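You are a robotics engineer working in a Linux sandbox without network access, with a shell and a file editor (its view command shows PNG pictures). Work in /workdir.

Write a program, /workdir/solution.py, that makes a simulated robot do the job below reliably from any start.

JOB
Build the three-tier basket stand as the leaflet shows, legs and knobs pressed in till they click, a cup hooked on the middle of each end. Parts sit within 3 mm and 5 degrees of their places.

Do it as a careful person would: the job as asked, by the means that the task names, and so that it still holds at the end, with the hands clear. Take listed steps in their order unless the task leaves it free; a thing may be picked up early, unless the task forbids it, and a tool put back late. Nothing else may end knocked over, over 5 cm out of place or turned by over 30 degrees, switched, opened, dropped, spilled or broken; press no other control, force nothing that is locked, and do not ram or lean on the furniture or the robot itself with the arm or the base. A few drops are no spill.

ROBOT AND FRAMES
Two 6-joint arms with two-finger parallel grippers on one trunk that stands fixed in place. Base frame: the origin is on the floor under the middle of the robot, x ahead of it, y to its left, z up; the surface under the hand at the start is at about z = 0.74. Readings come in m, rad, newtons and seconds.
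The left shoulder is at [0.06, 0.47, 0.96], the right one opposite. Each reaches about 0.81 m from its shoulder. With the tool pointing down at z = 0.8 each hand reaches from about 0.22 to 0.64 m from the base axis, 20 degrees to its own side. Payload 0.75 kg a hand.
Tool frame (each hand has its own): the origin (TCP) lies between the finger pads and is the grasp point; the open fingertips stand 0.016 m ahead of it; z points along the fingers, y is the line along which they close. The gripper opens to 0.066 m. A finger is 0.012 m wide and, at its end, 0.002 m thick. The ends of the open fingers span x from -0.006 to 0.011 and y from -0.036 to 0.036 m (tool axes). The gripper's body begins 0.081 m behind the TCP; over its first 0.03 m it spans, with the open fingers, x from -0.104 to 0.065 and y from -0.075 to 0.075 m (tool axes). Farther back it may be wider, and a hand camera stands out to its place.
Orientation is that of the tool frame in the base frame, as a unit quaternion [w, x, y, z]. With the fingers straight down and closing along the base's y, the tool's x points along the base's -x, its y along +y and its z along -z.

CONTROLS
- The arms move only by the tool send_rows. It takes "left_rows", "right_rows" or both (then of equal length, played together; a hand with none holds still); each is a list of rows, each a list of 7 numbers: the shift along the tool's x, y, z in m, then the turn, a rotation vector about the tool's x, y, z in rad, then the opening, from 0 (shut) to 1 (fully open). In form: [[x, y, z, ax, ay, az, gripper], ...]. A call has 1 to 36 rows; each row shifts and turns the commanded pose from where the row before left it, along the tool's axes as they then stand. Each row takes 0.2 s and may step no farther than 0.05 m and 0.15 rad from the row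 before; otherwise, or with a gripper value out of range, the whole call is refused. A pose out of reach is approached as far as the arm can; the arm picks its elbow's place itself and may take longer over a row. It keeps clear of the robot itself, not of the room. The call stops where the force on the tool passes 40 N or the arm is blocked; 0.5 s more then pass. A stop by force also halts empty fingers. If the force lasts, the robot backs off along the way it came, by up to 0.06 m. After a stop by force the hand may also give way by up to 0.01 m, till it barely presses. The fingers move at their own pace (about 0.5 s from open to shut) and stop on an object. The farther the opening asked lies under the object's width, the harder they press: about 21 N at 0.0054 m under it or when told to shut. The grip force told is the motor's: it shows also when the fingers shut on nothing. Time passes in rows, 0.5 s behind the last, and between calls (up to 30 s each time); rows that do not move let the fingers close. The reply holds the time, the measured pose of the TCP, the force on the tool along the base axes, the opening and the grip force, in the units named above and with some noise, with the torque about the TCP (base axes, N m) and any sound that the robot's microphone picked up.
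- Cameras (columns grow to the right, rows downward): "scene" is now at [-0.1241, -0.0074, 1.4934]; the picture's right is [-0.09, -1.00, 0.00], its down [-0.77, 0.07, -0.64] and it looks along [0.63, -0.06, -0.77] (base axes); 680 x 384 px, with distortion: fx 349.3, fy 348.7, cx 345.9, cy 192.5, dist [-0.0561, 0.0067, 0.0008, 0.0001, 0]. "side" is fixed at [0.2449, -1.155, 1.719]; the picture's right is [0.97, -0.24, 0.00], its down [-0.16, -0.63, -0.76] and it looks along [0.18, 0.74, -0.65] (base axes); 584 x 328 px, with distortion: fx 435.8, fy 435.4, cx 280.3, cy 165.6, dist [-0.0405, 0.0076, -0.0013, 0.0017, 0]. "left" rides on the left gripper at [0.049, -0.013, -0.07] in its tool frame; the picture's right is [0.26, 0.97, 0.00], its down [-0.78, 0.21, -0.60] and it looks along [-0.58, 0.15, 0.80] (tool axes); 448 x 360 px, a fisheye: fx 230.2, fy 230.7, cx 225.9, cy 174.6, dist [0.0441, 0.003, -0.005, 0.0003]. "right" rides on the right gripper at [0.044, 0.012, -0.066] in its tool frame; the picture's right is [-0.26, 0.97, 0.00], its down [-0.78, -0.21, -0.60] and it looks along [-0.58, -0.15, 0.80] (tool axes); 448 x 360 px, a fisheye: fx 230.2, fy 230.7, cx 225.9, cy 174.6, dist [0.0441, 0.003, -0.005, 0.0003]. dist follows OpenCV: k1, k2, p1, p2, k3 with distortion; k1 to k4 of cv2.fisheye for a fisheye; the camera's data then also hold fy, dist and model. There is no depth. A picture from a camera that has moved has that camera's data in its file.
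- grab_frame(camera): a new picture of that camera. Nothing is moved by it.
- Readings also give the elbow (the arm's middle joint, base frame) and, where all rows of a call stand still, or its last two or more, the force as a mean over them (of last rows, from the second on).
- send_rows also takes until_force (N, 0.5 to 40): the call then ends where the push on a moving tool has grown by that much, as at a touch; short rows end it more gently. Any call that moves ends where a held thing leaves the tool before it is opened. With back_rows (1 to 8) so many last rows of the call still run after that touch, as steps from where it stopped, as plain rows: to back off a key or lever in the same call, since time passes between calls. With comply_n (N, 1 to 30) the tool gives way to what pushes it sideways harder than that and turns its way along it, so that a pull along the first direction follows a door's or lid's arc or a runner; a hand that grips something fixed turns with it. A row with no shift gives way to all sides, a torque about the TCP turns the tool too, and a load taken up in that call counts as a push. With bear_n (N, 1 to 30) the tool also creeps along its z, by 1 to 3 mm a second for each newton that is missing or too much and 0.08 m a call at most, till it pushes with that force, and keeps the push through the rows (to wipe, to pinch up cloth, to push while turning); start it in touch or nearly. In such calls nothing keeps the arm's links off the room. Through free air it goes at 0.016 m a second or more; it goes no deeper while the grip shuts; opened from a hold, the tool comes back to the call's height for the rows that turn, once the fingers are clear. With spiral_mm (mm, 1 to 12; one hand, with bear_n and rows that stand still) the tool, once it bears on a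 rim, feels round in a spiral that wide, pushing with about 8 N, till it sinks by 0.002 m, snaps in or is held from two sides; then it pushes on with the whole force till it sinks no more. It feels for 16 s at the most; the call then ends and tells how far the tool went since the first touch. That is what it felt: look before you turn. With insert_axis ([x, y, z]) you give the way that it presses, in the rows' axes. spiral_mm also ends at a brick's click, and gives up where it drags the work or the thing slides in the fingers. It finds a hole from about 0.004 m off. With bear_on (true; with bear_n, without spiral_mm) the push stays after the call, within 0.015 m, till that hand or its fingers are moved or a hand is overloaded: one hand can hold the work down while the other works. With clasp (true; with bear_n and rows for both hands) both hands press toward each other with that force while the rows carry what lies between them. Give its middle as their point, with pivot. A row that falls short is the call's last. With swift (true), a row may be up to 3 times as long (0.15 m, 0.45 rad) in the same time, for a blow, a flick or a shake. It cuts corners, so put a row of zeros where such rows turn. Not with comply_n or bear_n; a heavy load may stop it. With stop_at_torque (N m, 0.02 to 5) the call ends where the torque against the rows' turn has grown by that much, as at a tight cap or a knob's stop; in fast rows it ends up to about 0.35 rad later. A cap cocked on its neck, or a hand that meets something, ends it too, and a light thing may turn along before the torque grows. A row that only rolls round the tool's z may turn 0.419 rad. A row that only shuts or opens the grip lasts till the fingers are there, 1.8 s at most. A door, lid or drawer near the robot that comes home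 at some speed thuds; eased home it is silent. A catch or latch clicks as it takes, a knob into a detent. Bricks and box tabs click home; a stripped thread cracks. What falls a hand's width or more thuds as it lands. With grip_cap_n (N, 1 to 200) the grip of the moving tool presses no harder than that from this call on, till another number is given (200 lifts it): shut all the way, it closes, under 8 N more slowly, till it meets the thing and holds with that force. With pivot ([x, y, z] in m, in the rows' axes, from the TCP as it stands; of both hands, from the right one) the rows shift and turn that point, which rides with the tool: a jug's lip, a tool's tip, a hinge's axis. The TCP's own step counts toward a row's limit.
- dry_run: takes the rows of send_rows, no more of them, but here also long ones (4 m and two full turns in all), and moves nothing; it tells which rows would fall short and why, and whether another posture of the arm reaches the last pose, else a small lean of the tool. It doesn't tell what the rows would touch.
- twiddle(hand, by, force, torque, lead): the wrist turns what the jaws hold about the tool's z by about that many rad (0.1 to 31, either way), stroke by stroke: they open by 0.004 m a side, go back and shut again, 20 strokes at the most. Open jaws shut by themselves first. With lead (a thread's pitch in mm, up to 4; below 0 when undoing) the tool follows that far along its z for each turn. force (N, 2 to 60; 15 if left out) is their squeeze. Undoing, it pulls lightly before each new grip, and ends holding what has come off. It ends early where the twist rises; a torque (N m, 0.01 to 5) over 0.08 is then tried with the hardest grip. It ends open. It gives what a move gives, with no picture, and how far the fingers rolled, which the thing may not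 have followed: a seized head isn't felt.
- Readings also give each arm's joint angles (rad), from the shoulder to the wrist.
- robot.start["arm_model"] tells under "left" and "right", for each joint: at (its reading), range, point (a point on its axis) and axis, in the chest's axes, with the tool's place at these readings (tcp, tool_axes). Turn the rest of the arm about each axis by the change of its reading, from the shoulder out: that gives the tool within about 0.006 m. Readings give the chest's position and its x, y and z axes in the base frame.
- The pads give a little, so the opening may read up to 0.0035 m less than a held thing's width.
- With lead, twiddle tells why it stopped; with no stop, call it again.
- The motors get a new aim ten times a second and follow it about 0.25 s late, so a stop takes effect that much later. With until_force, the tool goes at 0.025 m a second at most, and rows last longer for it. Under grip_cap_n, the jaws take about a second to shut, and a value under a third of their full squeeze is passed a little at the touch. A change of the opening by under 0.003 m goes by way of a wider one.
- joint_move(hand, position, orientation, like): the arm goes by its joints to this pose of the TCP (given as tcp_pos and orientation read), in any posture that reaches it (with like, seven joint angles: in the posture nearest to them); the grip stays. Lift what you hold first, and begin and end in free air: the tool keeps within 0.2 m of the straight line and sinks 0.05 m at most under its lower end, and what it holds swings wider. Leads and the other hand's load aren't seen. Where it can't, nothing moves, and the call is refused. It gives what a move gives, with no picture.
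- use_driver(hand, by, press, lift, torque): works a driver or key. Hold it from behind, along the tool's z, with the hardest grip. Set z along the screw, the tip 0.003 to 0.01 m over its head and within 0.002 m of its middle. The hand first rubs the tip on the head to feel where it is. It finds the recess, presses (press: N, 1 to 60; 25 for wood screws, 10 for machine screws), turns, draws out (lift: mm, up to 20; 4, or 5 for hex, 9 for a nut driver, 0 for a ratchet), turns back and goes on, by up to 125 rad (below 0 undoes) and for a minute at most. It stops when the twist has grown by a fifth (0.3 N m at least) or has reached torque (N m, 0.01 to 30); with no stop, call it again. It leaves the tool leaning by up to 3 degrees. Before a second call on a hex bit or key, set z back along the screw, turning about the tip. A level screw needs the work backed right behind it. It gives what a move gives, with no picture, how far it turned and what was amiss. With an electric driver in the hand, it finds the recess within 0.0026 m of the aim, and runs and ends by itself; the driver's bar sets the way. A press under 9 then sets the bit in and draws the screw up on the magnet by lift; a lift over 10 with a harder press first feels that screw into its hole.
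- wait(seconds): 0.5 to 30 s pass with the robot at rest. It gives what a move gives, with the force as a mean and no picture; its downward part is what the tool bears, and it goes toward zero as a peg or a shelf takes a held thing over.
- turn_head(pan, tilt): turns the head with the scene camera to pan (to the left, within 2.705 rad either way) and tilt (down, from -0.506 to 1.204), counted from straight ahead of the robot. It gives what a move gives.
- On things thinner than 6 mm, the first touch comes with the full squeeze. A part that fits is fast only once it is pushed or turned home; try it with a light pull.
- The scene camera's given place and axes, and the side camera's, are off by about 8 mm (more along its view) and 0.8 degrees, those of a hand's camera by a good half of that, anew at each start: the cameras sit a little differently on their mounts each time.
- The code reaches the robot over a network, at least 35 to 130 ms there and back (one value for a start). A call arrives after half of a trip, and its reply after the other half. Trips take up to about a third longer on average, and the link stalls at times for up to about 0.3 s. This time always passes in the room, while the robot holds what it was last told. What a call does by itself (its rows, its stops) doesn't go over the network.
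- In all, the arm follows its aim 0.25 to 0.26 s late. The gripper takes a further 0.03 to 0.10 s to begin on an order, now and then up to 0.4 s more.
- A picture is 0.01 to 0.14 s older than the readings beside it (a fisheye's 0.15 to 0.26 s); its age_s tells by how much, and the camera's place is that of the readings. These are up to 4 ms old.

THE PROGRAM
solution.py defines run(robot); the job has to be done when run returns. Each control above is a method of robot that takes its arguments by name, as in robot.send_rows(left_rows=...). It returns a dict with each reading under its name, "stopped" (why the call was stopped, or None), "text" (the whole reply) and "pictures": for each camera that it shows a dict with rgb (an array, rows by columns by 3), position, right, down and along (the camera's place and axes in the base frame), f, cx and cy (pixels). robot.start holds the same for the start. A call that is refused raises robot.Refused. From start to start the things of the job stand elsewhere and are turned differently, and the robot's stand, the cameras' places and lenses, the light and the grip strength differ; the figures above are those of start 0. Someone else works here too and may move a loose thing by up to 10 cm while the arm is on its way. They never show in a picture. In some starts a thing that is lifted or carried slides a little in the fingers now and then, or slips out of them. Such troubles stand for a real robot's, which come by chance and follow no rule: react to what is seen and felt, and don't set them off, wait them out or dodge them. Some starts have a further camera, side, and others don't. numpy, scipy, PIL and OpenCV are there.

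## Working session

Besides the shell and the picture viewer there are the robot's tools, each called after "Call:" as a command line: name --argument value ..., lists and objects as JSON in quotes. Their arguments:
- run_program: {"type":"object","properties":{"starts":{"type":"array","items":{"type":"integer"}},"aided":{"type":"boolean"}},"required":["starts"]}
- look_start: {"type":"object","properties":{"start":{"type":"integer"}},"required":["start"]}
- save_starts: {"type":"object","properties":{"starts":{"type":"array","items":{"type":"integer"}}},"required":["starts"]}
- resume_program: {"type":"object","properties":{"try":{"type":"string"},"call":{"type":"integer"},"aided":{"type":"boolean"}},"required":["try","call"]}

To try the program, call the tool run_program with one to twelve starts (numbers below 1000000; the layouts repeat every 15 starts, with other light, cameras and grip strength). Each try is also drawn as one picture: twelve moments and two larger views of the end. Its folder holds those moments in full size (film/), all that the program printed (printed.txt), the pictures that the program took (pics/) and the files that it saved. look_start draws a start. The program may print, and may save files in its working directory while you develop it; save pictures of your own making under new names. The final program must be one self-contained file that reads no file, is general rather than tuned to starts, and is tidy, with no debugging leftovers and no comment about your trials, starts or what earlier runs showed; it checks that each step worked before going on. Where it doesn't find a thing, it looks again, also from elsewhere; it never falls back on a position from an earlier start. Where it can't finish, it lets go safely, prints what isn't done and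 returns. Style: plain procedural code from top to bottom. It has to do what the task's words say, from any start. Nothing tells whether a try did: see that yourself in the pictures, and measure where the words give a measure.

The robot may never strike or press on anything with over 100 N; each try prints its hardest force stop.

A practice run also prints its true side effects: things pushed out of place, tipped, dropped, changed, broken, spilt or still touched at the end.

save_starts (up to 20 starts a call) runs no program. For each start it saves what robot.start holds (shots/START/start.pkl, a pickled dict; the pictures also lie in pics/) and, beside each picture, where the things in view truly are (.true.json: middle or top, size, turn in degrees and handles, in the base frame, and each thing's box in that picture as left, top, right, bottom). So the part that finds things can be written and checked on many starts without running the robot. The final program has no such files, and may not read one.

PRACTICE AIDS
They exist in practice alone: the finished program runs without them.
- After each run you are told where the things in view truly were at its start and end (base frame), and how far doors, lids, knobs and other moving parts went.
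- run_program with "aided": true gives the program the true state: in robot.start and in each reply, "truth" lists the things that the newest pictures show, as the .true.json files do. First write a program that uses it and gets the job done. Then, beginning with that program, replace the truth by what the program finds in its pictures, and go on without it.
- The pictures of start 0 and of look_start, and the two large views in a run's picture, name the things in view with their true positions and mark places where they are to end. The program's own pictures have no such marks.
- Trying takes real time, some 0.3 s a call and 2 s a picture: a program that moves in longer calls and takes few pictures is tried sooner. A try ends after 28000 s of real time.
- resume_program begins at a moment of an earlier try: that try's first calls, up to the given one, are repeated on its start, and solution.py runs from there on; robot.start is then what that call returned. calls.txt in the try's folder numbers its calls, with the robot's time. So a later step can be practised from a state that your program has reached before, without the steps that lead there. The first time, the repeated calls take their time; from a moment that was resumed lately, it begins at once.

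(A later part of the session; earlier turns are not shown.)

Call:
run_program --starts '[0,1,2]' --aided true

```text
start 0: the program ran to its end; ended at 145 s after 78 calls; force stops 0; side effects: none; picture: runs/025_start0/film.png
truly, at the start (base frame, m): yellow tier basket middle [0.403, 0.241, 0.766], turned -47.0 degrees; green tier basket middle [0.41, -0.365, 0.766], turned -90.0 degrees; hook-on cup middle [0.508, -0.568, 0.762], turned -168.0 degrees; hook-on cup middle [0.662, 0.276, 0.762], turned -15.0 degrees; push-in leg middle [0.565, 0.035, 0.793], turned -90.0 degrees; push-in leg middle [0.565, 0.082, 0.793], turned -90.0 degrees; push-in leg middle [0.565, 0.129, 0.793], turned -90.0 degrees; push-in leg middle [0.565, 0.176, 0.793], turned -90.0 degrees; push-in leg middle [0.565, -0.255, 0.793], turned -90.0 degrees; push-in leg middle [0.565, -0.302, 0.793], turned -90.0 degrees; push-in leg middle [0.565, -0.349, 0.793], turned -90.0 degrees; push-in leg middle [0.565, -0.396, 0.793], turned -90.0 degrees; corner knob middle [0.597, -0.101, 0.764], turned -159.0 degrees; corner knob middle [0.311, -0.243, 0.764], turned -24.0 degrees; corner knob middle [0.448, 0.022, 0.764], turned -152.0 degrees; corner knob middle [0.401, -0.062, 0.764], turned 9.0 degrees
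truly, at the end (base frame, m): yellow tier basket middle [0.403, 0.241, 0.766], turned -47.0 degrees; green tier basket middle [0.41, -0.365, 0.766], turned -90.0 degrees; hook-on cup middle [0.508, -0.568, 0.762], turned -168.0 degrees; hook-on cup middle [0.662, 0.276, 0.762], turned -15.0 degrees; push-in leg middle [0.565, 0.035, 0.793], turned -90.0 degrees; push-in leg middle [0.565, 0.082, 0.793], turned -90.0 degrees; push-in leg middle [0.565, 0.129, 0.793], turned -90.0 degrees; push-in leg middle [0.565, 0.176, 0.793], turned -90.0 degrees; push-in leg middle [0.565, -0.255, 0.793], turned -90.0 degrees; push-in leg middle [0.565, -0.302, 0.793], turned -90.0 degrees; push-in leg middle [0.565, -0.349, 0.793], turned -90.0 degrees; push-in leg middle [0.565, -0.396, 0.793], turned -90.0 degrees; corner knob middle [0.597, -0.101, 0.764], turned -159.0 degrees; corner knob middle [0.311, -0.243, 0.764], turned -24.0 degrees; corner knob middle [0.448, 0.022, 0.764], turned -152.0 degrees; corner knob middle [0.401, -0.062, 0.764], turned 9.0 degrees
FAILED Setback('something is in the way of the right hand') call 78

start 1: the program ran to its end; ended at 977 s after 615 calls; force stops 0; side effects: none; picture: runs/025_start1/film.png
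truly, at the start (base frame, m): yellow tier basket middle [0.41, 0.145, 0.766], turned -90.0 degrees; green tier basket middle [0.392, -0.332, 0.766], turned 12.0 degrees; hook-on cup middle [0.557, -0.58, 0.762], turned -173.0 degrees; hook-on cup middle [0.548, 0.298, 0.767], turned -43.0 degrees; push-in leg middle [0.565, 0.035, 0.793], turned -90.0 degrees; push-in leg middle [0.565, 0.082, 0.793], turned -90.0 degrees; push-in leg middle [0.565, 0.129, 0.793], turned -90.0 degrees; push-in leg middle [0.565, 0.176, 0.793], turned -90.0 degrees; push-in leg middle [0.565, -0.255, 0.793], turned -90.0 degrees; push-in leg middle [0.565, -0.302, 0.793], turned -90.0 degrees; push-in leg middle [0.565, -0.349, 0.793], turned -90.0 degrees; push-in leg middle [0.565, -0.396, 0.793], turned -90.0 degrees; corner knob middle [0.35, -0.105, 0.764], turned 98.0 degrees; corner knob middle [0.303, 0.129, 0.755], turned 156.0 degrees; corner knob middle [0.294, -0.065, 0.755], turned 50.0 degrees; corner knob middle [0.378, -0.142, 0.764], turned 16.0 degrees
truly, at the end (base frame, m): yellow tier basket middle [0.495, -0.104, 0.862], turned -92.0 degrees; green tier basket middle [0.495, -0.103, 0.957], turned -92.0 degrees; hook-on cup middle [0.495, -0.218, 0.955], turned -92.0 degrees; hook-on cup middle [0.5, 0.011, 0.955], turned 88.0 degrees; push-in leg middle [0.559, -0.016, 0.815], turned -123.0 degrees; push-in leg middle [0.438, -0.011, 0.815], turned -83.0 degrees; push-in leg middle [0.438, -0.011, 0.91], turned -111.0 degrees; push-in leg middle [0.559, -0.016, 0.91], turned -51.0 degrees; push-in leg middle [0.43, -0.192, 0.815], turned -114.0 degrees; push-in leg middle [0.551, -0.197, 0.815], turned -112.0 degrees; push-in leg middle [0.43, -0.192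, 0.91], turned -42.0 degrees; push-in leg middle [0.551, -0.197, 0.91], turned -121.0 degrees; corner knob middle [0.551, -0.196, 0.978], turned 95.0 degrees; corner knob middle [0.559, -0.015, 0.978], turned -96.0 degrees; corner knob middle [0.438, -0.01, 0.978], turned 108.0 degrees; corner knob middle [0.43, -0.191, 0.978], turned 5.0 degrees
Again, since the leg missed its hole.
Again, since the leg missed its hole.
Again, since the leg missed its hole.
Again, since the leg missed its hole.
Again, since the knob missed its hole.
Again, since the cup isn't where it was.

start 2: the program ran to its end; ended at 554 s after 357 calls; force stops 0; side effects: tr leg2 is still touched; picture: runs/025_start2/film.png
truly, at the start (base frame, m): yellow tier basket middle [0.373, 0.116, 0.766], turned 88.0 degrees; green tier basket middle [0.391, -0.454, 0.766], turned -175.0 degrees; hook-on cup middle [0.366, -0.257, 0.771], turned -36.0 degrees; hook-on cup middle [0.522, 0.359, 0.762], turned 54.0 degrees; push-in leg middle [0.565, 0.035, 0.793], turned -90.0 degrees; push-in leg middle [0.565, 0.082, 0.793], turned -90.0 degrees; push-in leg middle [0.565, 0.129, 0.793], turned -90.0 degrees; push-in leg middle [0.565, 0.176, 0.793], turned -90.0 degrees; push-in leg middle [0.565, -0.255, 0.793], turned -90.0 degrees; push-in leg middle [0.565, -0.302, 0.793], turned -90.0 degrees; push-in leg middle [0.565, -0.349, 0.793], turned -90.0 degrees; push-in leg middle [0.565, -0.396, 0.793], turned -90.0 degrees; corner knob middle [0.304, -0.229, 0.755], turned 17.0 degrees; corner knob middle [0.604, -0.243, 0.764], turned 10.0 degrees; corner knob middle [0.389, -0.163, 0.764], turned -36.0 degrees; corner knob middle [0.481, 0.044, 0.764], turned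 -155.0 degrees
truly, at the end (base frame, m): yellow tier basket middle [0.252, 0.356, 0.998], turned 102.0 degrees; green tier basket middle [0.391, -0.454, 0.766], turned -175.0 degrees; hook-on cup middle [0.366, -0.257, 0.771], turned -36.0 degrees; hook-on cup middle [0.522, 0.359, 0.762], turned 54.0 degrees; push-in leg middle [0.557, -0.026, 0.815], turned -123.0 degrees; push-in leg middle [0.437, -0.016, 0.815], turned -66.0 degrees; push-in leg middle [0.312, 0.45, 1.041], turned -121.0 degrees; push-in leg middle [0.565, 0.176, 0.793], turned -90.0 degrees; push-in leg middle [0.543, -0.206, 0.815], turned -13.0 degrees; push-in leg middle [0.422, -0.197, 0.815], turned -126.0 degrees; push-in leg middle [0.565, -0.349, 0.793], turned -90.0 degrees; push-in leg middle [0.345, 0.293, 0.959], turned -103.0 degrees; corner knob middle [0.304, -0.229, 0.755], turned 17.0 degrees; corner knob middle [0.604, -0.243, 0.764], turned 10.0 degrees; corner knob middle [0.389, -0.163, 0.764], turned -36.0 degrees; corner knob middle [0.481, 0.044, 0.764], turned -155.0 degrees
Again, since the leg missed its hole.
Again, since the leg missed its hole.
Again, since the leg missed its hole.
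Again, since the leg missed its hole.
Again, since the leg missed its hole.
Again, since the leg missed its hole.
Again, since the leg missed its hole.
Again, since the leg missed its hole.
Again, since the leg missed its hole.
Again, since the leg missed its hole.
FAILED GiveUp("the yellow basket isn't to be seen") call 357
```

```bash
cd /workdir; tail -12 runs/025_start0/dev.txt; echo; cat runs/025_start1/dev.txt | cut -c1-150
```

```text
CHECKPOINT survey call 71 t 107.3 cpu 30
[71] ease knob [595.3 -99.3 747.4] inf
[74] relocate knob 0.55 [-0.2  0.5  0.1  0.  -0.   0. ]
FAILED Setback('something is in the way of the right hand') call 78

CHECKPOINT survey call 71 t 112.5 cpu 34
[71] ease knob [301.9 129.7 740.5] 0.31
[71] ease knob [294.1 -64.9 739.6] 0.34
[71] ease knob [ 350.2 -105.   749.2] 1.24
[74] relocate knob 0.73 [ 0.4  0.3  0.3 -0.  -0.   0. ]
[80] grip 18.4
[82] load knob 0.64 [  0.2   1.1   0.   -0.8 -38.5  -0.1]
[88] ease knob [ 378.5 -141.7  748.7] 0.58
[88] ease cup [548.7 291.8 745.3] 0.06
[88] ease cup [ 558.3 -581.6  738.7] 0.05
CHECKPOINT clear call 88 t 169.7 cpu 40
[88] plan leg at [ 566.9 -301.8  750.2] right cost 0.51 tilt 0.2
[91] relocate leg 0.75 [-0.2 -0.2  0.4  0.  -0.  -0. ]
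[97] grip 14.6
[99] load leg 0.73 [ 0.5  1.2 -0.2 -2.4 -5.8  1. ]
[103] load leg 0.73 [ 0.8  1.2 -0.5 -1.8 -3.6  0.9]
[107] enter [ 0.5 -0.7  2.7] F[-0.4 -0.4  4.1] []
[108] press [ 0.1 -1.7  1.8] F[1.7 1.4 4.4] ['snap']
[109] press [ 0.3 -1.9  1.6] F[3.  2.7 9.8] ['snap']
[113] done push-i [0.562, -0.202, 0.815] yaw -110 tilt 0 z [0.772, 0.858]
[113] plan leg at [565.8  37.  750.2] right cost 1.55 tilt 0.8
[115] relocate leg 0.70 [0.  0.8 1.  0.  0.  0. ]
[123] grip 12.6
[125] load leg 0.61 [ 1.2  0.2 -3.5  2.1 46.6 -1.5]
[129] load leg 0.62 [ 1.2  0.1 -3.2  1.9 44.4 -1.6]
[134] enter [0.5 0.4 2.3] F[-1.  -0.4  2.3] []
[135] press [-0.9  0.1  1. ] F[-0.2 -1.3  2.8] ['snap']
[136] press [-0.7 -0.1  0.9] F[5.8 5.  8.1] ['snap']
[140] done push-i [0.559, -0.022, 0.815] yaw -120 tilt 0 z [0.772, 0.858]
[140] plan leg at [ 566.6 -254.5  750.3] right cost 0.32 tilt 0.3
[142] relocate leg 0.77 [-0.  -0.4 -0.   0.  -0.   0. ]
[149] grip 14.6
[151] load leg 0.72 [ -0.6   1.3  -0.1  -8.2 -12.    3. ]
[155] load leg 0.75 [ -0.3   1.2  -0.3  -5.  -12.1   2.2]
[160] enter [ 6.2  3.4 12.4] F[-3.  -0.8 12.8] []
Again, since the leg missed its hole.
[165] load leg 0.69 [ 1.4  1.3 -1.1 -5.  18.8  2.2]
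[169] enter [1.1 0.9 1.7] F[-0.1 -1.1  2.7] []
[170] press [0.8 0.5 1.5] F[-0.7 -1.1  2.5] []
[171] press [ 0.3 -0.   0.6] F[-0.1  0.1  7.7] ['snap']
[175] done push-i [0.439, -0.202, 0.815] yaw -111 tilt 0 z [0.772, 0.858]
[175] plan leg at [564.4  84.2 751.1] left cost 1.34 tilt 0.3
[179] relocate leg 0.76 [ 0.3 -0.2  0.2 -0.  -0.  -0. ]
[189] grip 15.0
[191] load leg 0.59 [ -0.6  -0.3   0.4  13.4 -10.6  -4.5]
[195] load leg 0.69 [-0.  -0.1  0.3 14.7  7.3 -4.9]
[198] enter [ 2.2 -3.2 10.5] F[ 0.6  0.3 10.5] []
Again, since the leg missed its hole.
[203] load leg 0.69 [ 2.6  0.6 -1.5 -8.9 38.1  2.6]
[208] enter [ 0.8 -0.4  6. ] F[ 0.8 -1.3  1.4] []
[209] press [-1.2  1.2  2.6] F[ 2.7 -3.   1.5] []
[210] press [-2.5  3.2  1.4] F[-1.5  2.3  8.4] ['snap']
[214] done push-i [0.435, -0.015, 0.815] yaw -81 tilt 0 z [0.772, 0.858]
CHECKPOINT legs1 call 214 t 345.3 cpu 47
[214] plan yellow basket at [409.5 146.7 747.8] right cost 1.14 tilt 0.4
[228] grip 2.0
[239] held [ 0.6 -0.3 -2.2 11.1  0.3  1.4] [110, 0, 15]
[246] held [-0.7 -0.3  0.7 -3.2  1.2 -1.8] [111, 1, 17]
[250] held [-0.7 -0.7 -1.8  1.6 -0.4 -1.7] [108, 1, 19]
CHECKPOINT yellow call 250 t 407.8 cpu 49
[250] plan leg at [ 567.4 -396.2  749.9] right cost 0.23 tilt 0.5
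[254] relocate leg 0.76 [-0.   0.1 -0.2  0.   0.  -0. ]
[262] grip 14.6
[264] load leg 0.69 [  0.8   1.4  -0.2 -12.7  20.9   7.7]
[268] load leg 0.67 [  0.9   1.2  -0.  -11.3  27.5   6.6]
[273] enter [ 0.5 -0.5  4.6] F[ 1.1 -0.2  1.5] []
[274] press [-0.1 -1.4  3.3] F[ 2.  -0.2  3.9] []
[275] press [-0.8 -2.2  2.2] F[2.9 1.8 7.5] ['snap']
[279] done push-i [0.553, -0.198, 0.91] yaw -120 tilt 0 z [0.867, 0.953]
[279] plan leg at [563.7 178.  751.8] left cost 0.73 tilt 0.7
[282] relocate leg 0.58 [ 0.8 -0.3 -0.8 -0.   0.  -0. ]
[289] grip 14.6
[291] load leg 0.56 [ -0.2  -0.3  -0.5  14.1  -9.  -11.9]
[295] load leg 0.57 [ -0.1  -0.2  -0.4  13.  -11.2 -10.5]
[300] enter [ 3.9 -0.4 12. ] F[ 3.5 -2.3  7.3] []
Again, since the leg missed its hole.
[305] load leg 0.57 [ 0.2 -0.2 -0.7 12.2 -0.5 -9.9]
[310] enter [1.6 1.2 4.6] F[ 1.  -0.6  3.5] []
[311] press [1.5 1.1 3.5] F[ 4.1 -4.7  7.7] ['snap']
[312] press [1.3 1.8 3.3] F[ 2.5 -3.7 10.7] ['snap']
[316] done push-i [0.558, -0.016, 0.91] yaw -50 tilt 0 z [0.867, 0.953]
[316] plan leg at [ 567.  -349.   750.2] right cost 0.24 tilt 0.4
[319] relocate leg 0.69 [ 0.2  0.6 -0.  -0.  -0.  -0. ]
[328] grip 14.6
[330] load leg 0.53 [-0.   0.4  1.1  0.9 15.6 -0.1]
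[334] load leg 0.71 [ 0.8  0.4 -0.1 12.1  5.8 -4.7]
[339] enter [ 1.2 -0.2  4.1] F[0.5 0.5 1.9] []
[340] press [-0.1 -2.   3.1] F[1.4 0.9 1.1] ['snap']
[341] press [-0.4 -2.6  2.8] F[0.3 0.1 9.6] ['snap']
[345] done push-i [0.432, -0.197, 0.91] yaw -41 tilt 0 z [0.867, 0.953]
[345] plan leg at [563.7 131.2 751.7] left cost 0.14 tilt 0.5
[348] relocate leg 0.69 [ 0.6 -0.6 -0.5  0.  -0.  -0. ]
[354] grip 14.6
[356] load leg 0.63 [ 0.1  0.7 -0.4 -3.2 -1.4  1.6]
[360] load leg 0.63 [ 0.6  0.7 -0.8 -2.7  2.2  1.4]
[363] enter [ 3.7 -4.9 12.1] F[-0.4  0.   9.7] []
Again, since the leg missed its hole.
[368] load leg 0.63 [ 2.9  0.6 -2.7 -4.7 57.1  2.3]
[371] enter [ 1.6 -2.2  4.8] F[ 1.1 -1.9  2.3] []
[372] press [ 0.9 -1.4  3.6] F[ 0.4 -1.9  2.4] []
[373] press [-0.2 -0.6  1.9] F[-0.5 -0.3  8. ] ['snap']
[377] done push-i [0.435, -0.013, 0.91] yaw -110 tilt 0 z [0.867, 0.953]
CHECKPOINT legs2 call 377 t 590.8 cpu 55
[377] plan green basket at [ 394.  -332.5  747.8] right cost 0.37 tilt 0.0
[388] grip 2.0
[395] held [ -1.5   1.1  -2.4  -8.6 -11.8  -0.8] [82, 0, 10]
[402] held [-0.2 -0.3  0.4  8.   1.   3. ] [84, 0, 7]
[406] held [ 0.  -0.6 -0.2  1.5 -4.4  1.1] [106, 0, 10]
CHECKPOINT green call 406 t 643.2 cpu 58
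[406] plan knob at [301.9 129.7 740.5] left cost 1.80 tilt 0.8
[410] relocate knob 0.48 [ 2.   0.9  0.1 -0.  -0.  -0. ]
[418] grip 18.0
[420] load knob 0.52 [-0.6  0.6  0.  -1.9 -2.1  1.5]
[424] load knob 0.51 [ -2.5   1.3   3.8  -3.5 -19.    2.4]
[429] enter [ 4.1 -1.7 12.8] F[ 3.7 -1.9  6.9] []
Again, since the knob missed its hole.
[434] load knob 0.55 [ -3.    1.3   4.4  -3.  -30.3   2. ]
[438] enter [0.4 0.4 1.8] F[ 3.4 -3.7  2.6] ['snap']
[439] press [-0.   1.8  1.5] F[-0.3  0.5  4.7] ['snap']
[440] press [-0.2  4.4  1.6] F[ 1.  -0.3  8.3] ['snap']
[444] done corner [0.558, -0.016, 0.978] yaw -96 tilt 0 z [0.963, 0.993]
[444] plan knob at [ 539.  -446.2  747.8] right cost 0.55 tilt 0.3
[448] relocate knob 0.66 [ 2.   1.1  0.  -0.   0.   0. ]
[455] grip 18.4
[457] load knob 0.51 [ -2.4   0.6   0.9  -0.4 -41.6   0.2]
[461] load knob 0.46 [-0.8  0.8  0.1 -2.1 12.   0.6]
[466] enter [ 1.2 -0.9  3.9] F[-0.3  0.8  2.4] []
[467] press [ 0.  -1.3  1.4] F[ 1.  -0.3  2.1] []
[468] press [-0.  -1.6  0.3] F[-1.   0.8  5.6] ['snap']
[472] done corner [0.552, -0.196, 0.978] yaw 95 tilt 0 z [0.963, 0.993]
[472] plan knob at [294.1 -64.9 739.6] right cost 1.00 tilt 0.3
[474] relocate knob 0.70 [-0.3  0.   0.2 -0.  -0.   0. ]
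[481] grip 18.0
[483] load knob 0.43 [ -1.4   0.5   1.5   0.6 -23.8  -0.5]
[487] load knob 0.52 [ -0.4   1.1  -0.1  -4.2 -13.7   1.1]
[492] enter [-1.6 -0.1  4.2] F[5.2 5.8 2.5] []
[493] press [-1.9 -1.8  1.1] F[2.1 2.6 3.2] ['snap']
[494] press [-2.3 -1.9  0.7] F[ 3.6  5.8 10.6] ['snap']
[498] done corner [0.437, -0.012, 0.978] yaw 108 tilt 0 z [0.963, 0.993]
[498] plan knob at [ 378.5 -141.7  748.7] right cost 1.28 tilt 0.7
[500] relocate knob 0.61 [-0.8  0.7  0.4 -0.  -0.  -0. ]
[509] grip 18.4
[511] load knob 0.20 [ -0.6   0.7   1.   -1.9 -23.8   1.2]
[515] load knob 0.42 [-2.4  0.4  1.9 -2.9 -7.   2.3]
[520] enter [-1.1  0.9  4.5] F[ 0.4 -0.3  1.2] []
[521] press [-5.1  1.1  0.1] F[ 2.1 -0.1  2. ] ['snap']
[522] press [-8.7  1.9 -0. ] F[ 2.8  0.5 12.7] ['snap']
[526] done corner [0.43, -0.192, 0.978] yaw 5 tilt 0 z [0.963, 0.993]
CHECKPOINT knobs call 526 t 827.0 cpu 65
[526] plan cup at [548.7 291.8 745.3] left cost 2.82 tilt 0.6
[530] relocate cup 0.02 [12.2  9.  -0.3  6.5 -7.  33.6]
Again, since the cup isn't where it was.
[537] plan cup at [624.9 357.2 736.8] NONE
[539] relocate cup 0.79 [-2.  -1.8  0.5 26.   3.5 23.3]
[548] grip 49.0
[550] load cup 0.63 [ 0.4  0.4 -2.2 -8.5  6.7  3.3]
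[556] plan cup at [538.  356.2 738.8] left cost 1.38 tilt 0.8
[558] relocate cup 0.80 [  1.5  -5.8   0.2  -8.6  17.6 -33.6]
[566] grip 49.0
[568] load cup 0.66 [ -0.5   0.4  -0.9 -23.9 -12.   -4.9]
[572] load cup 0.66 [  0.3   0.1  -1.8 -17.9   1.6  -2.9]
[577] enter [-0.6 -0.3 19.7] F[-4.7  4.4 -1.4] ['snap']
[578] enter [ 0.8 -3.8 10.8] F[2.1 0.3 4.2] ['snap']
[579] enter [ 0.8 -3.6  7.2] F[ 4.1 -3.1  5.1] ['snap']
[583] done hook-o [0.5, 0.011, 0.955] yaw 88 tilt 1 z [0.932, 0.978]
[583] plan cup at [ 558.3 -581.6  738.7] right cost 0.51 tilt 0.0
[587] relocate cup 0.86 [ -1.1   0.6  -0.2  -7.6   1.8 -18.3]
[595] grip 41.8
[597] load cup 0.77 [ -1.9   1.2   0.3  -9.7 -21.    3.7]
[603] load cup 0.75 [ -2.4   1.2  -0.4   0.4 -26.    7.6]
[608] enter [ 2.2 -1.6 16.1] F[-4.6 -5.3 -1.3] ['snap']
[609] enter [ 3.7 -0.3 11. ] F[4.2 0.5 0.5] ['snap']
[610] enter [ 3.4 -1.7  2.3] F[ 2.5 -1.   1.5] ['snap']
[614] done hook-o [0.495, -0.218, 0.955] yaw -92 tilt 1 z [0.932, 0.978]
CHECKPOINT cups call 614 t 973.2 cpu 70
CHECKPOINT end call 615 t 976.5 cpu 70
```

View /workdir/runs/025_start1/film.png

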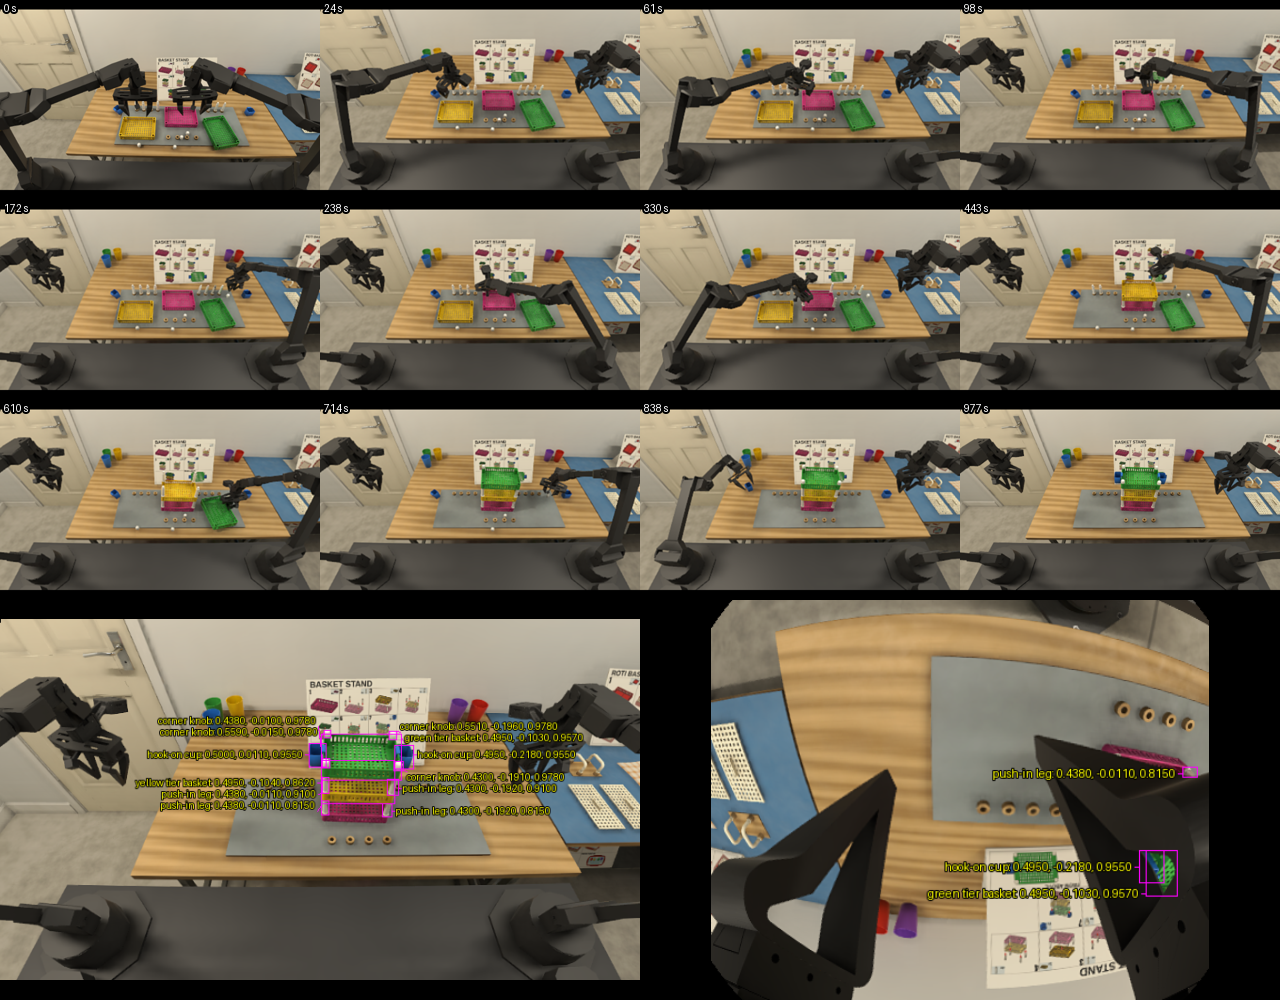

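```bash
cd /workdir && ls && wc -l src/*.py *.py && cat src/a_geometry.py src/b_arm.py
```

```text
__pycache__
an1.py
build.py
dev.py
devhooks.py
exp1.py
exp10.py
exp11.py
exp2.py
exp3.py
exp4.py
exp5.py
exp6.py
exp7.py
exp8.py
exp9.py
full.py
kin.py
lib.py
mont.py
off.py
old
pics
runs
shots
solution.py
src
start0
t1.py
t2.py
t3.py
t4.py
t5.py
t6.py
t7.py
t8.py
tmp
vis.py
   100 src/a_geometry.py
   223 src/b_arm.py
   210 src/c_vision.py
    71 src/d_calib.py
   244 src/e_plan.py
   136 src/f_small.py
   352 src/g_look.py
   274 src/h_job.py
    21 an1.py
     6 build.py
    26 dev.py
    95 devhooks.py
    29 exp1.py
    19 exp10.py
     9 exp11.py
    24 exp2.py
    13 exp3.py
    21 exp4.py
    31 exp5.py
    26 exp6.py
    14 exp7.py
    20 exp8.py
    19 exp9.py
     8 full.py
    62 kin.py
  1721 lib.py
    16 mont.py
    27 off.py
  1731 solution.py
    19 t1.py
    13 t2.py
    15 t3.py
    28 t4.py
    18 t5.py
    14 t6.py
    12 t7.py
    10 t8.py
   117 vis.py
  5794 total
"""Builds the three-tier basket stand: legs, yellow basket, legs, green basket, knobs, cups."""
import itertools
from types import SimpleNamespace

import cv2
import numpy as np
from scipy.optimize import linear_sum_assignment
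from scipy.spatial import ConvexHull
from scipy.spatial.transform import Rotation

# ---------------------------------------------------------------- geometry

EX, EY, EZ = np.eye(3)


class GiveUp(Exception):
    """A step can't be done."""


class Setback(Exception):
    """A step went wrong and may be tried again."""


def rot(v):
    return cv2.Rodrigues(np.asarray(v, float))[0]


def rot_y(a):
    c, s = np.cos(a), np.sin(a)
    return np.array([[c, 0, s], [0, 1, 0], [-s, 0, c]])


def rot_z(a):
    c, s = np.cos(a), np.sin(a)
    return np.array([[c, -s, 0], [s, c, 0], [0, 0, 1]])


def frame(R=np.eye(3), p=(0, 0, 0)):
    M = np.eye(4)
    M[:3, :3], M[:3, 3] = R, p
    return M


def inv(M):
    return frame(M[:3, :3].T, -M[:3, :3].T @ M[:3, 3])


def app(M, P):
    return np.asarray(P) @ M[:3, :3].T + M[:3, 3]


def moved(M, v):
    return frame(M[:3, :3], M[:3, 3] + v)


def shift(x):
    """The frame of six numbers: a step and a rotation vector."""
    return frame(rot(x[3:6]), x[:3])


def gap(M):
    return np.r_[M[:3, 3], Rotation.from_matrix(M[:3, :3]).as_rotvec()]


def apart(A, B):
    return np.linalg.norm(A[:3, 3] - B[:3, 3])


def unit(v):
    return v / (np.linalg.norm(v, axis=-1, keepdims=True) + 1e-12)


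def heading(v):
    return np.arctan2(v[1], v[0])


def level(M):
    return frame(rot_z(heading(M[:3, 0])), M[:3, 3])


def lean(M):
    return np.arccos(np.clip(M[2, 2], -1, 1))


def pointing(azimuth, tilt, roll=0.0):
    """Tool axes with the fingers tilted from straight down toward the azimuth."""
    return rot_z(azimuth) @ rot_y(np.pi - tilt) @ rot_z(roll)


def fit(f, x, loose, rounds=6, soft=2.5):
    """Robust least squares. f gives residuals in sigmas, loose the sigmas of x about zero."""
    x = np.array(x, float)
    prior = np.diag(1 / np.asarray(loose, float) ** 2)
    for _ in range(rounds):
        r = f(x)
        J = np.array([(f(x + e) - r) / 1e-6 for e in np.eye(len(x)) * 1e-6]).T
        w = 1 / (1 + (r / soft) ** 2)
        H = J.T @ (J * w[:, None]) + prior
        x -= np.linalg.solve(H, J.T @ (w * r) + prior @ x)
    return x, np.linalg.inv(H), f(x)
# ---------------------------------------------------------------- arms

UPPER_ARM, ELBOW_BEND, FOREARM, HAND = np.hypot(0.3, 0.06), np.arctan2(0.06, 0.3), 0.3, 0.2
LOWEST = np.array([-1.9, -1.3, 0.47, -2.0, 0.22, -2.85])
HIGHEST = np.array([1.9, 1.17, 2.9, 2.0, 2.1, 2.85])
STIFFNESS = np.array([86.0, 265.0, 240.0, 21.0, 78.0, 21.0])
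FULL_OPENING = 0.066

robot = None
arms = {}
heard = []


def chain(arm, q):
    """The tool's frame, and a point on each joint's axis and the axes, at joint angles q."""
    s = arm.side
    waist = rot_z(s * q[0])
    elbow = arm.shoulder + waist @ rot_y(q[1] + ELBOW_BEND)[:, 2] * UPPER_ARM
    fore = waist @ rot_y(q[1] + q[2])
    wrist = elbow + fore[:, 2] * FOREARM
    rolled = fore @ rot_z(s * q[3])
    R = rolled @ rot_y(q[4]) @ rot_z(s * q[5])
    return (frame(R, wrist + R[:, 2] * HAND),
            np.array([arm.shoulder, arm.shoulder, elbow, wrist, wrist, wrist]),
            np.array([s * EZ, waist[:, 1], waist[:, 1], s * fore[:, 2], rolled[:, 1], s * R[:, 2]]))


def fk(arm, q):
    return chain(arm, q)[0]


def ik(arm, M):
    d = M[:3, 3] - M[:3, 2] * HAND - arm.shoulder
    span = min(np.linalg.norm(d), UPPER_ARM + FOREARM - 1e-5)
    azimuth, slope = heading(d), np.arctan2(np.hypot(d[0], d[1]), d[2])
    a = np.arccos((UPPER_ARM ** 2 + span ** 2 - FOREARM ** 2) / (2 * UPPER_ARM * span))
    b = np.arccos((FOREARM ** 2 + span ** 2 - UPPER_ARM ** 2) / (2 * FOREARM * span))
    W = (rot_z(azimuth) @ rot_y(slope + b)).T @ M[:3, :3]
    roll, pitch = heading(W[:, 2]), lean(W)
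    spin = heading(((rot_z(roll) @ rot_y(pitch)).T @ W)[:, 0])
    s = arm.side
    return np.array([s * azimuth, slope - a - ELBOW_BEND, a + b + ELBOW_BEND, s * roll, pitch, s * spin])


def jacobian(arm, q):
    M, points, axes = chain(arm, q)
    return np.vstack([np.cross(axes, M[:3, 3] - points).T, axes.T])


def weight(arm, q):
    """The torque of the arm's own weight on each joint, in N m."""
    M, points, axes = chain(arm, q)
    places = [(1.8, points[2], 2), (1.0, points[3], 3), (0.8, points[3] + 0.1 * M[:3, 2], 6)]
    return sum(9.8 * mass * (np.arange(6) < joints) * (axes[:, 1] * (p - points)[:, 0] - axes[:, 0] * (p - points)[:, 1])
               for mass, p, joints in places)


def misreading(arm, q):
    """By how much the true joint angles exceed the read ones."""
    return arm.offset + arm.flex * weight(arm, q)


def true_pose(arm, q=None):
    q = arm.q if q is None else q
    return fk(arm, q + misreading(arm, q))


def joints_for(arm, M):
    """The joint readings at which the tool truly has the pose M, or None if out of reach."""
    q = ik(arm, M)
    if np.any(q < LOWEST) or np.any(q > HIGHEST):
        return None
    return q - misreading(arm, q - arm.offset)


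def read_pose(reply, hand):
    w, x, y, z = reply[hand + "_orientation"]
    return frame(Rotation.from_quat([x, y, z, w]).as_matrix(), reply[hand + "_tcp_pos"])


def note(reply):
    """Takes over the readings of a reply."""
    for arm in arms.values():
        arm.q = ik(arm, read_pose(reply, arm.name))
        arm.force = np.array(reply[arm.name + "_force"])
        arm.opening = reply[arm.name + "_opening"]
    if reply.get("heard"):
        heard.append(str(reply["heard"]))
    return reply


def play(arm, q):
    """The middle and the half width of the band within which a joint rests off its command."""
    load = weight(arm, q)
    return (arm.droop - load * [0, 0.00178, 0.0016, 0.009, 0.013, 0],
            [0.0038, 0.0031, 0.003, 0.0015, 0.001, 0.0035] + np.abs(load) * [0, 0.00069, 0.0005, 0, 0, 0])


def command_for(arm, goal, start):
    """The command that brings each joint from start to rest at goal, in spite of its friction."""
    middle, band = play(arm, goal)
    return goal + middle + band * np.clip((goal - start) / 0.0015, -1, 1)


def learn_droop(arm, before):
    middle, band = play(arm, arm.q)
    off, step = arm.command - arm.q - middle, arm.q - before
    arm.droop = arm.droop + np.where(np.abs(step) > 0.002, 0.5 * (off - band * np.sign(step)),
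                                     0.5 * (off - np.clip(off, -band, band)))


def reset_command(arm):
    """Gives the arm a known command, about where it stands."""
    arm.command = arm.q + play(arm, arm.q)[0]
    M = fk(arm, arm.command)
    x, y, z, w = Rotation.from_matrix(M[:3, :3]).as_quat()
    try:
        note(robot.joint_move(hand=arm.name, position=M[:3, 3].tolist(), orientation=[w, x, y, z],
                              like=np.insert(arm.command, 2, 0).tolist()))
    except robot.Refused:
        arm.command = arm.q


def rows_through(arm, commands, speed):
    """Rows that lead through joint commands, easing in and out; speed in m a second."""
    points = np.array([arm.command] + list(commands))
    fine = np.vstack([np.linspace(a, b, 12, endpoint=False) for a, b in zip(points, points[1:])] + [points[-1:]])
    poses = [fk(arm, q) for q in fine]
    steps = np.array([gap(inv(a) @ b) for a, b in zip(poses, poses[1:])])
    length = np.r_[0, np.cumsum(np.maximum.reduce([np.linalg.norm(steps[:, :3], axis=1), np.full(len(steps), 1e-7),
                                                   np.linalg.norm(steps[:, 3:], axis=1) / 3,
                                                   np.abs(np.diff(fine, axis=0)).max(axis=1) / 4]))]
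    count = int(np.ceil(length[-1] / (0.2 * speed)))
    pace = np.r_[0.3, 0.7, np.ones(count - 1), 0.6, 0.25] if count > 2 else np.ones(count)
    at = np.r_[0, np.cumsum(pace)] / pace.sum() * length[-1]
    poses = [fk(arm, q) for q in np.array([np.interp(at, length, column) for column in fine.T]).T]
    return [gap(inv(a) @ b).tolist() + [arm.grip] for a, b in zip(poses, poses[1:])]


def send(arm, commands, speed=0.2):
    """Leads the command through the joint angles."""
    rows = rows_through(arm, commands, speed) + [[0.0] * 6 + [arm.grip]]
    for first in range(0, len(rows), 36):
        reply = note(robot.send_rows(**{arm.name + "_rows": rows[first:first + 36]}))
        if reply["stopped"]:
            reset_command(arm)
            raise Setback("the %s arm was stopped: %s" % (arm.name, reply["stopped"]))
    arm.command = np.array(commands[-1])


def follow(arm, path, speed=0.2, free=True):
    """Moves along joint angles; in free air the arm also learns how it sags."""
    path = [arm.q] + list(path)
    send(arm, [command_for(arm, b, a) for a, b in zip(path, path[1:])], speed)
    if free:
        learn_droop(arm, path[-2])


def line(arm, goal):
    """Joint angles along the straight way of the tool to a true pose."""
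    start = true_pose(arm)
    x = gap(inv(start) @ goal)
    count = 1 + int(np.linalg.norm(x[:3]) / 0.025 + np.linalg.norm(x[3:]) / 0.2)
    ways = [start @ shift(x * k / count) for k in range(1, count + 1)]
    return [q - misreading(arm, q - arm.offset) for q in (ik(arm, M) for M in ways)]


def settle(arm, goal, within=0.0009, point=(0, 0, 0), tries=4):
    """Brings the tool straight to a true pose, till a point of it is within so much of its place."""
    for _ in range(tries):
        follow(arm, line(arm, goal), 0.08)
        off = np.linalg.norm(app(true_pose(arm), point) - app(goal, point))
        if off < within or off > 0.007:
            break


def advance(arm, goal, lag=0.005):
    """Feels its way straight to a true pose; draws back if something is in the way."""
    start = true_pose(arm)
    x = gap(inv(start) @ goal)
    count = 1 + int(np.linalg.norm(x[:3]) / 0.014)
    for k in range(1, count + 1):
        M = start @ shift(x * k / count)
        follow(arm, line(arm, M), 0.05, free=False)
        if (M - true_pose(arm))[:3, 3] @ unit((goal - start)[:3, 3]) > lag:
            follow(arm, line(arm, start), 0.05)
            raise Setback("something is in the way of the %s hand" % arm.name)


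def press(arm, force):
    """Bears straight down with so many newtons on what the hand touches."""
    send(arm, [arm.q + play(arm, arm.q)[0] - jacobian(arm, arm.q)[2] * force / STIFFNESS], 0.03)


def set_grip(arm, opening):
    grip = float(np.clip(opening / FULL_OPENING, 0, 1))
    if grip != arm.grip:
        arm.grip = grip
        note(robot.send_rows(**{arm.name + "_rows": [[0.0] * 6 + [grip]] * 3}))


def other(arm):
    return arms["left" if arm.name == "right" else "right"]


def camera_frame(picture):
    u, _, vt = np.linalg.svd(np.array([picture["right"], picture["down"], picture["along"]], float).T)
    return frame(u @ vt, picture["position"])


def begin(the_robot):
    global robot
    robot = the_robot
    start = robot.start
    for name, side in (("left", -1), ("right", 1)):
        mount = inv(read_pose(start, name)) @ camera_frame(start["pictures"][name])
        arms[name] = SimpleNamespace(
            name=name, side=side, grip=1.0, held=None, offset=np.zeros(6), flex=np.zeros(6), droop=np.zeros(6),
            shoulder=np.add(start["arm_model"][name]["point"][1], start["chest position"]),
            stated_mount=mount, mount=mount, lens=start["pictures"][name])
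    note(start)
    for arm in arms.values():
        reset_command(arm)
```

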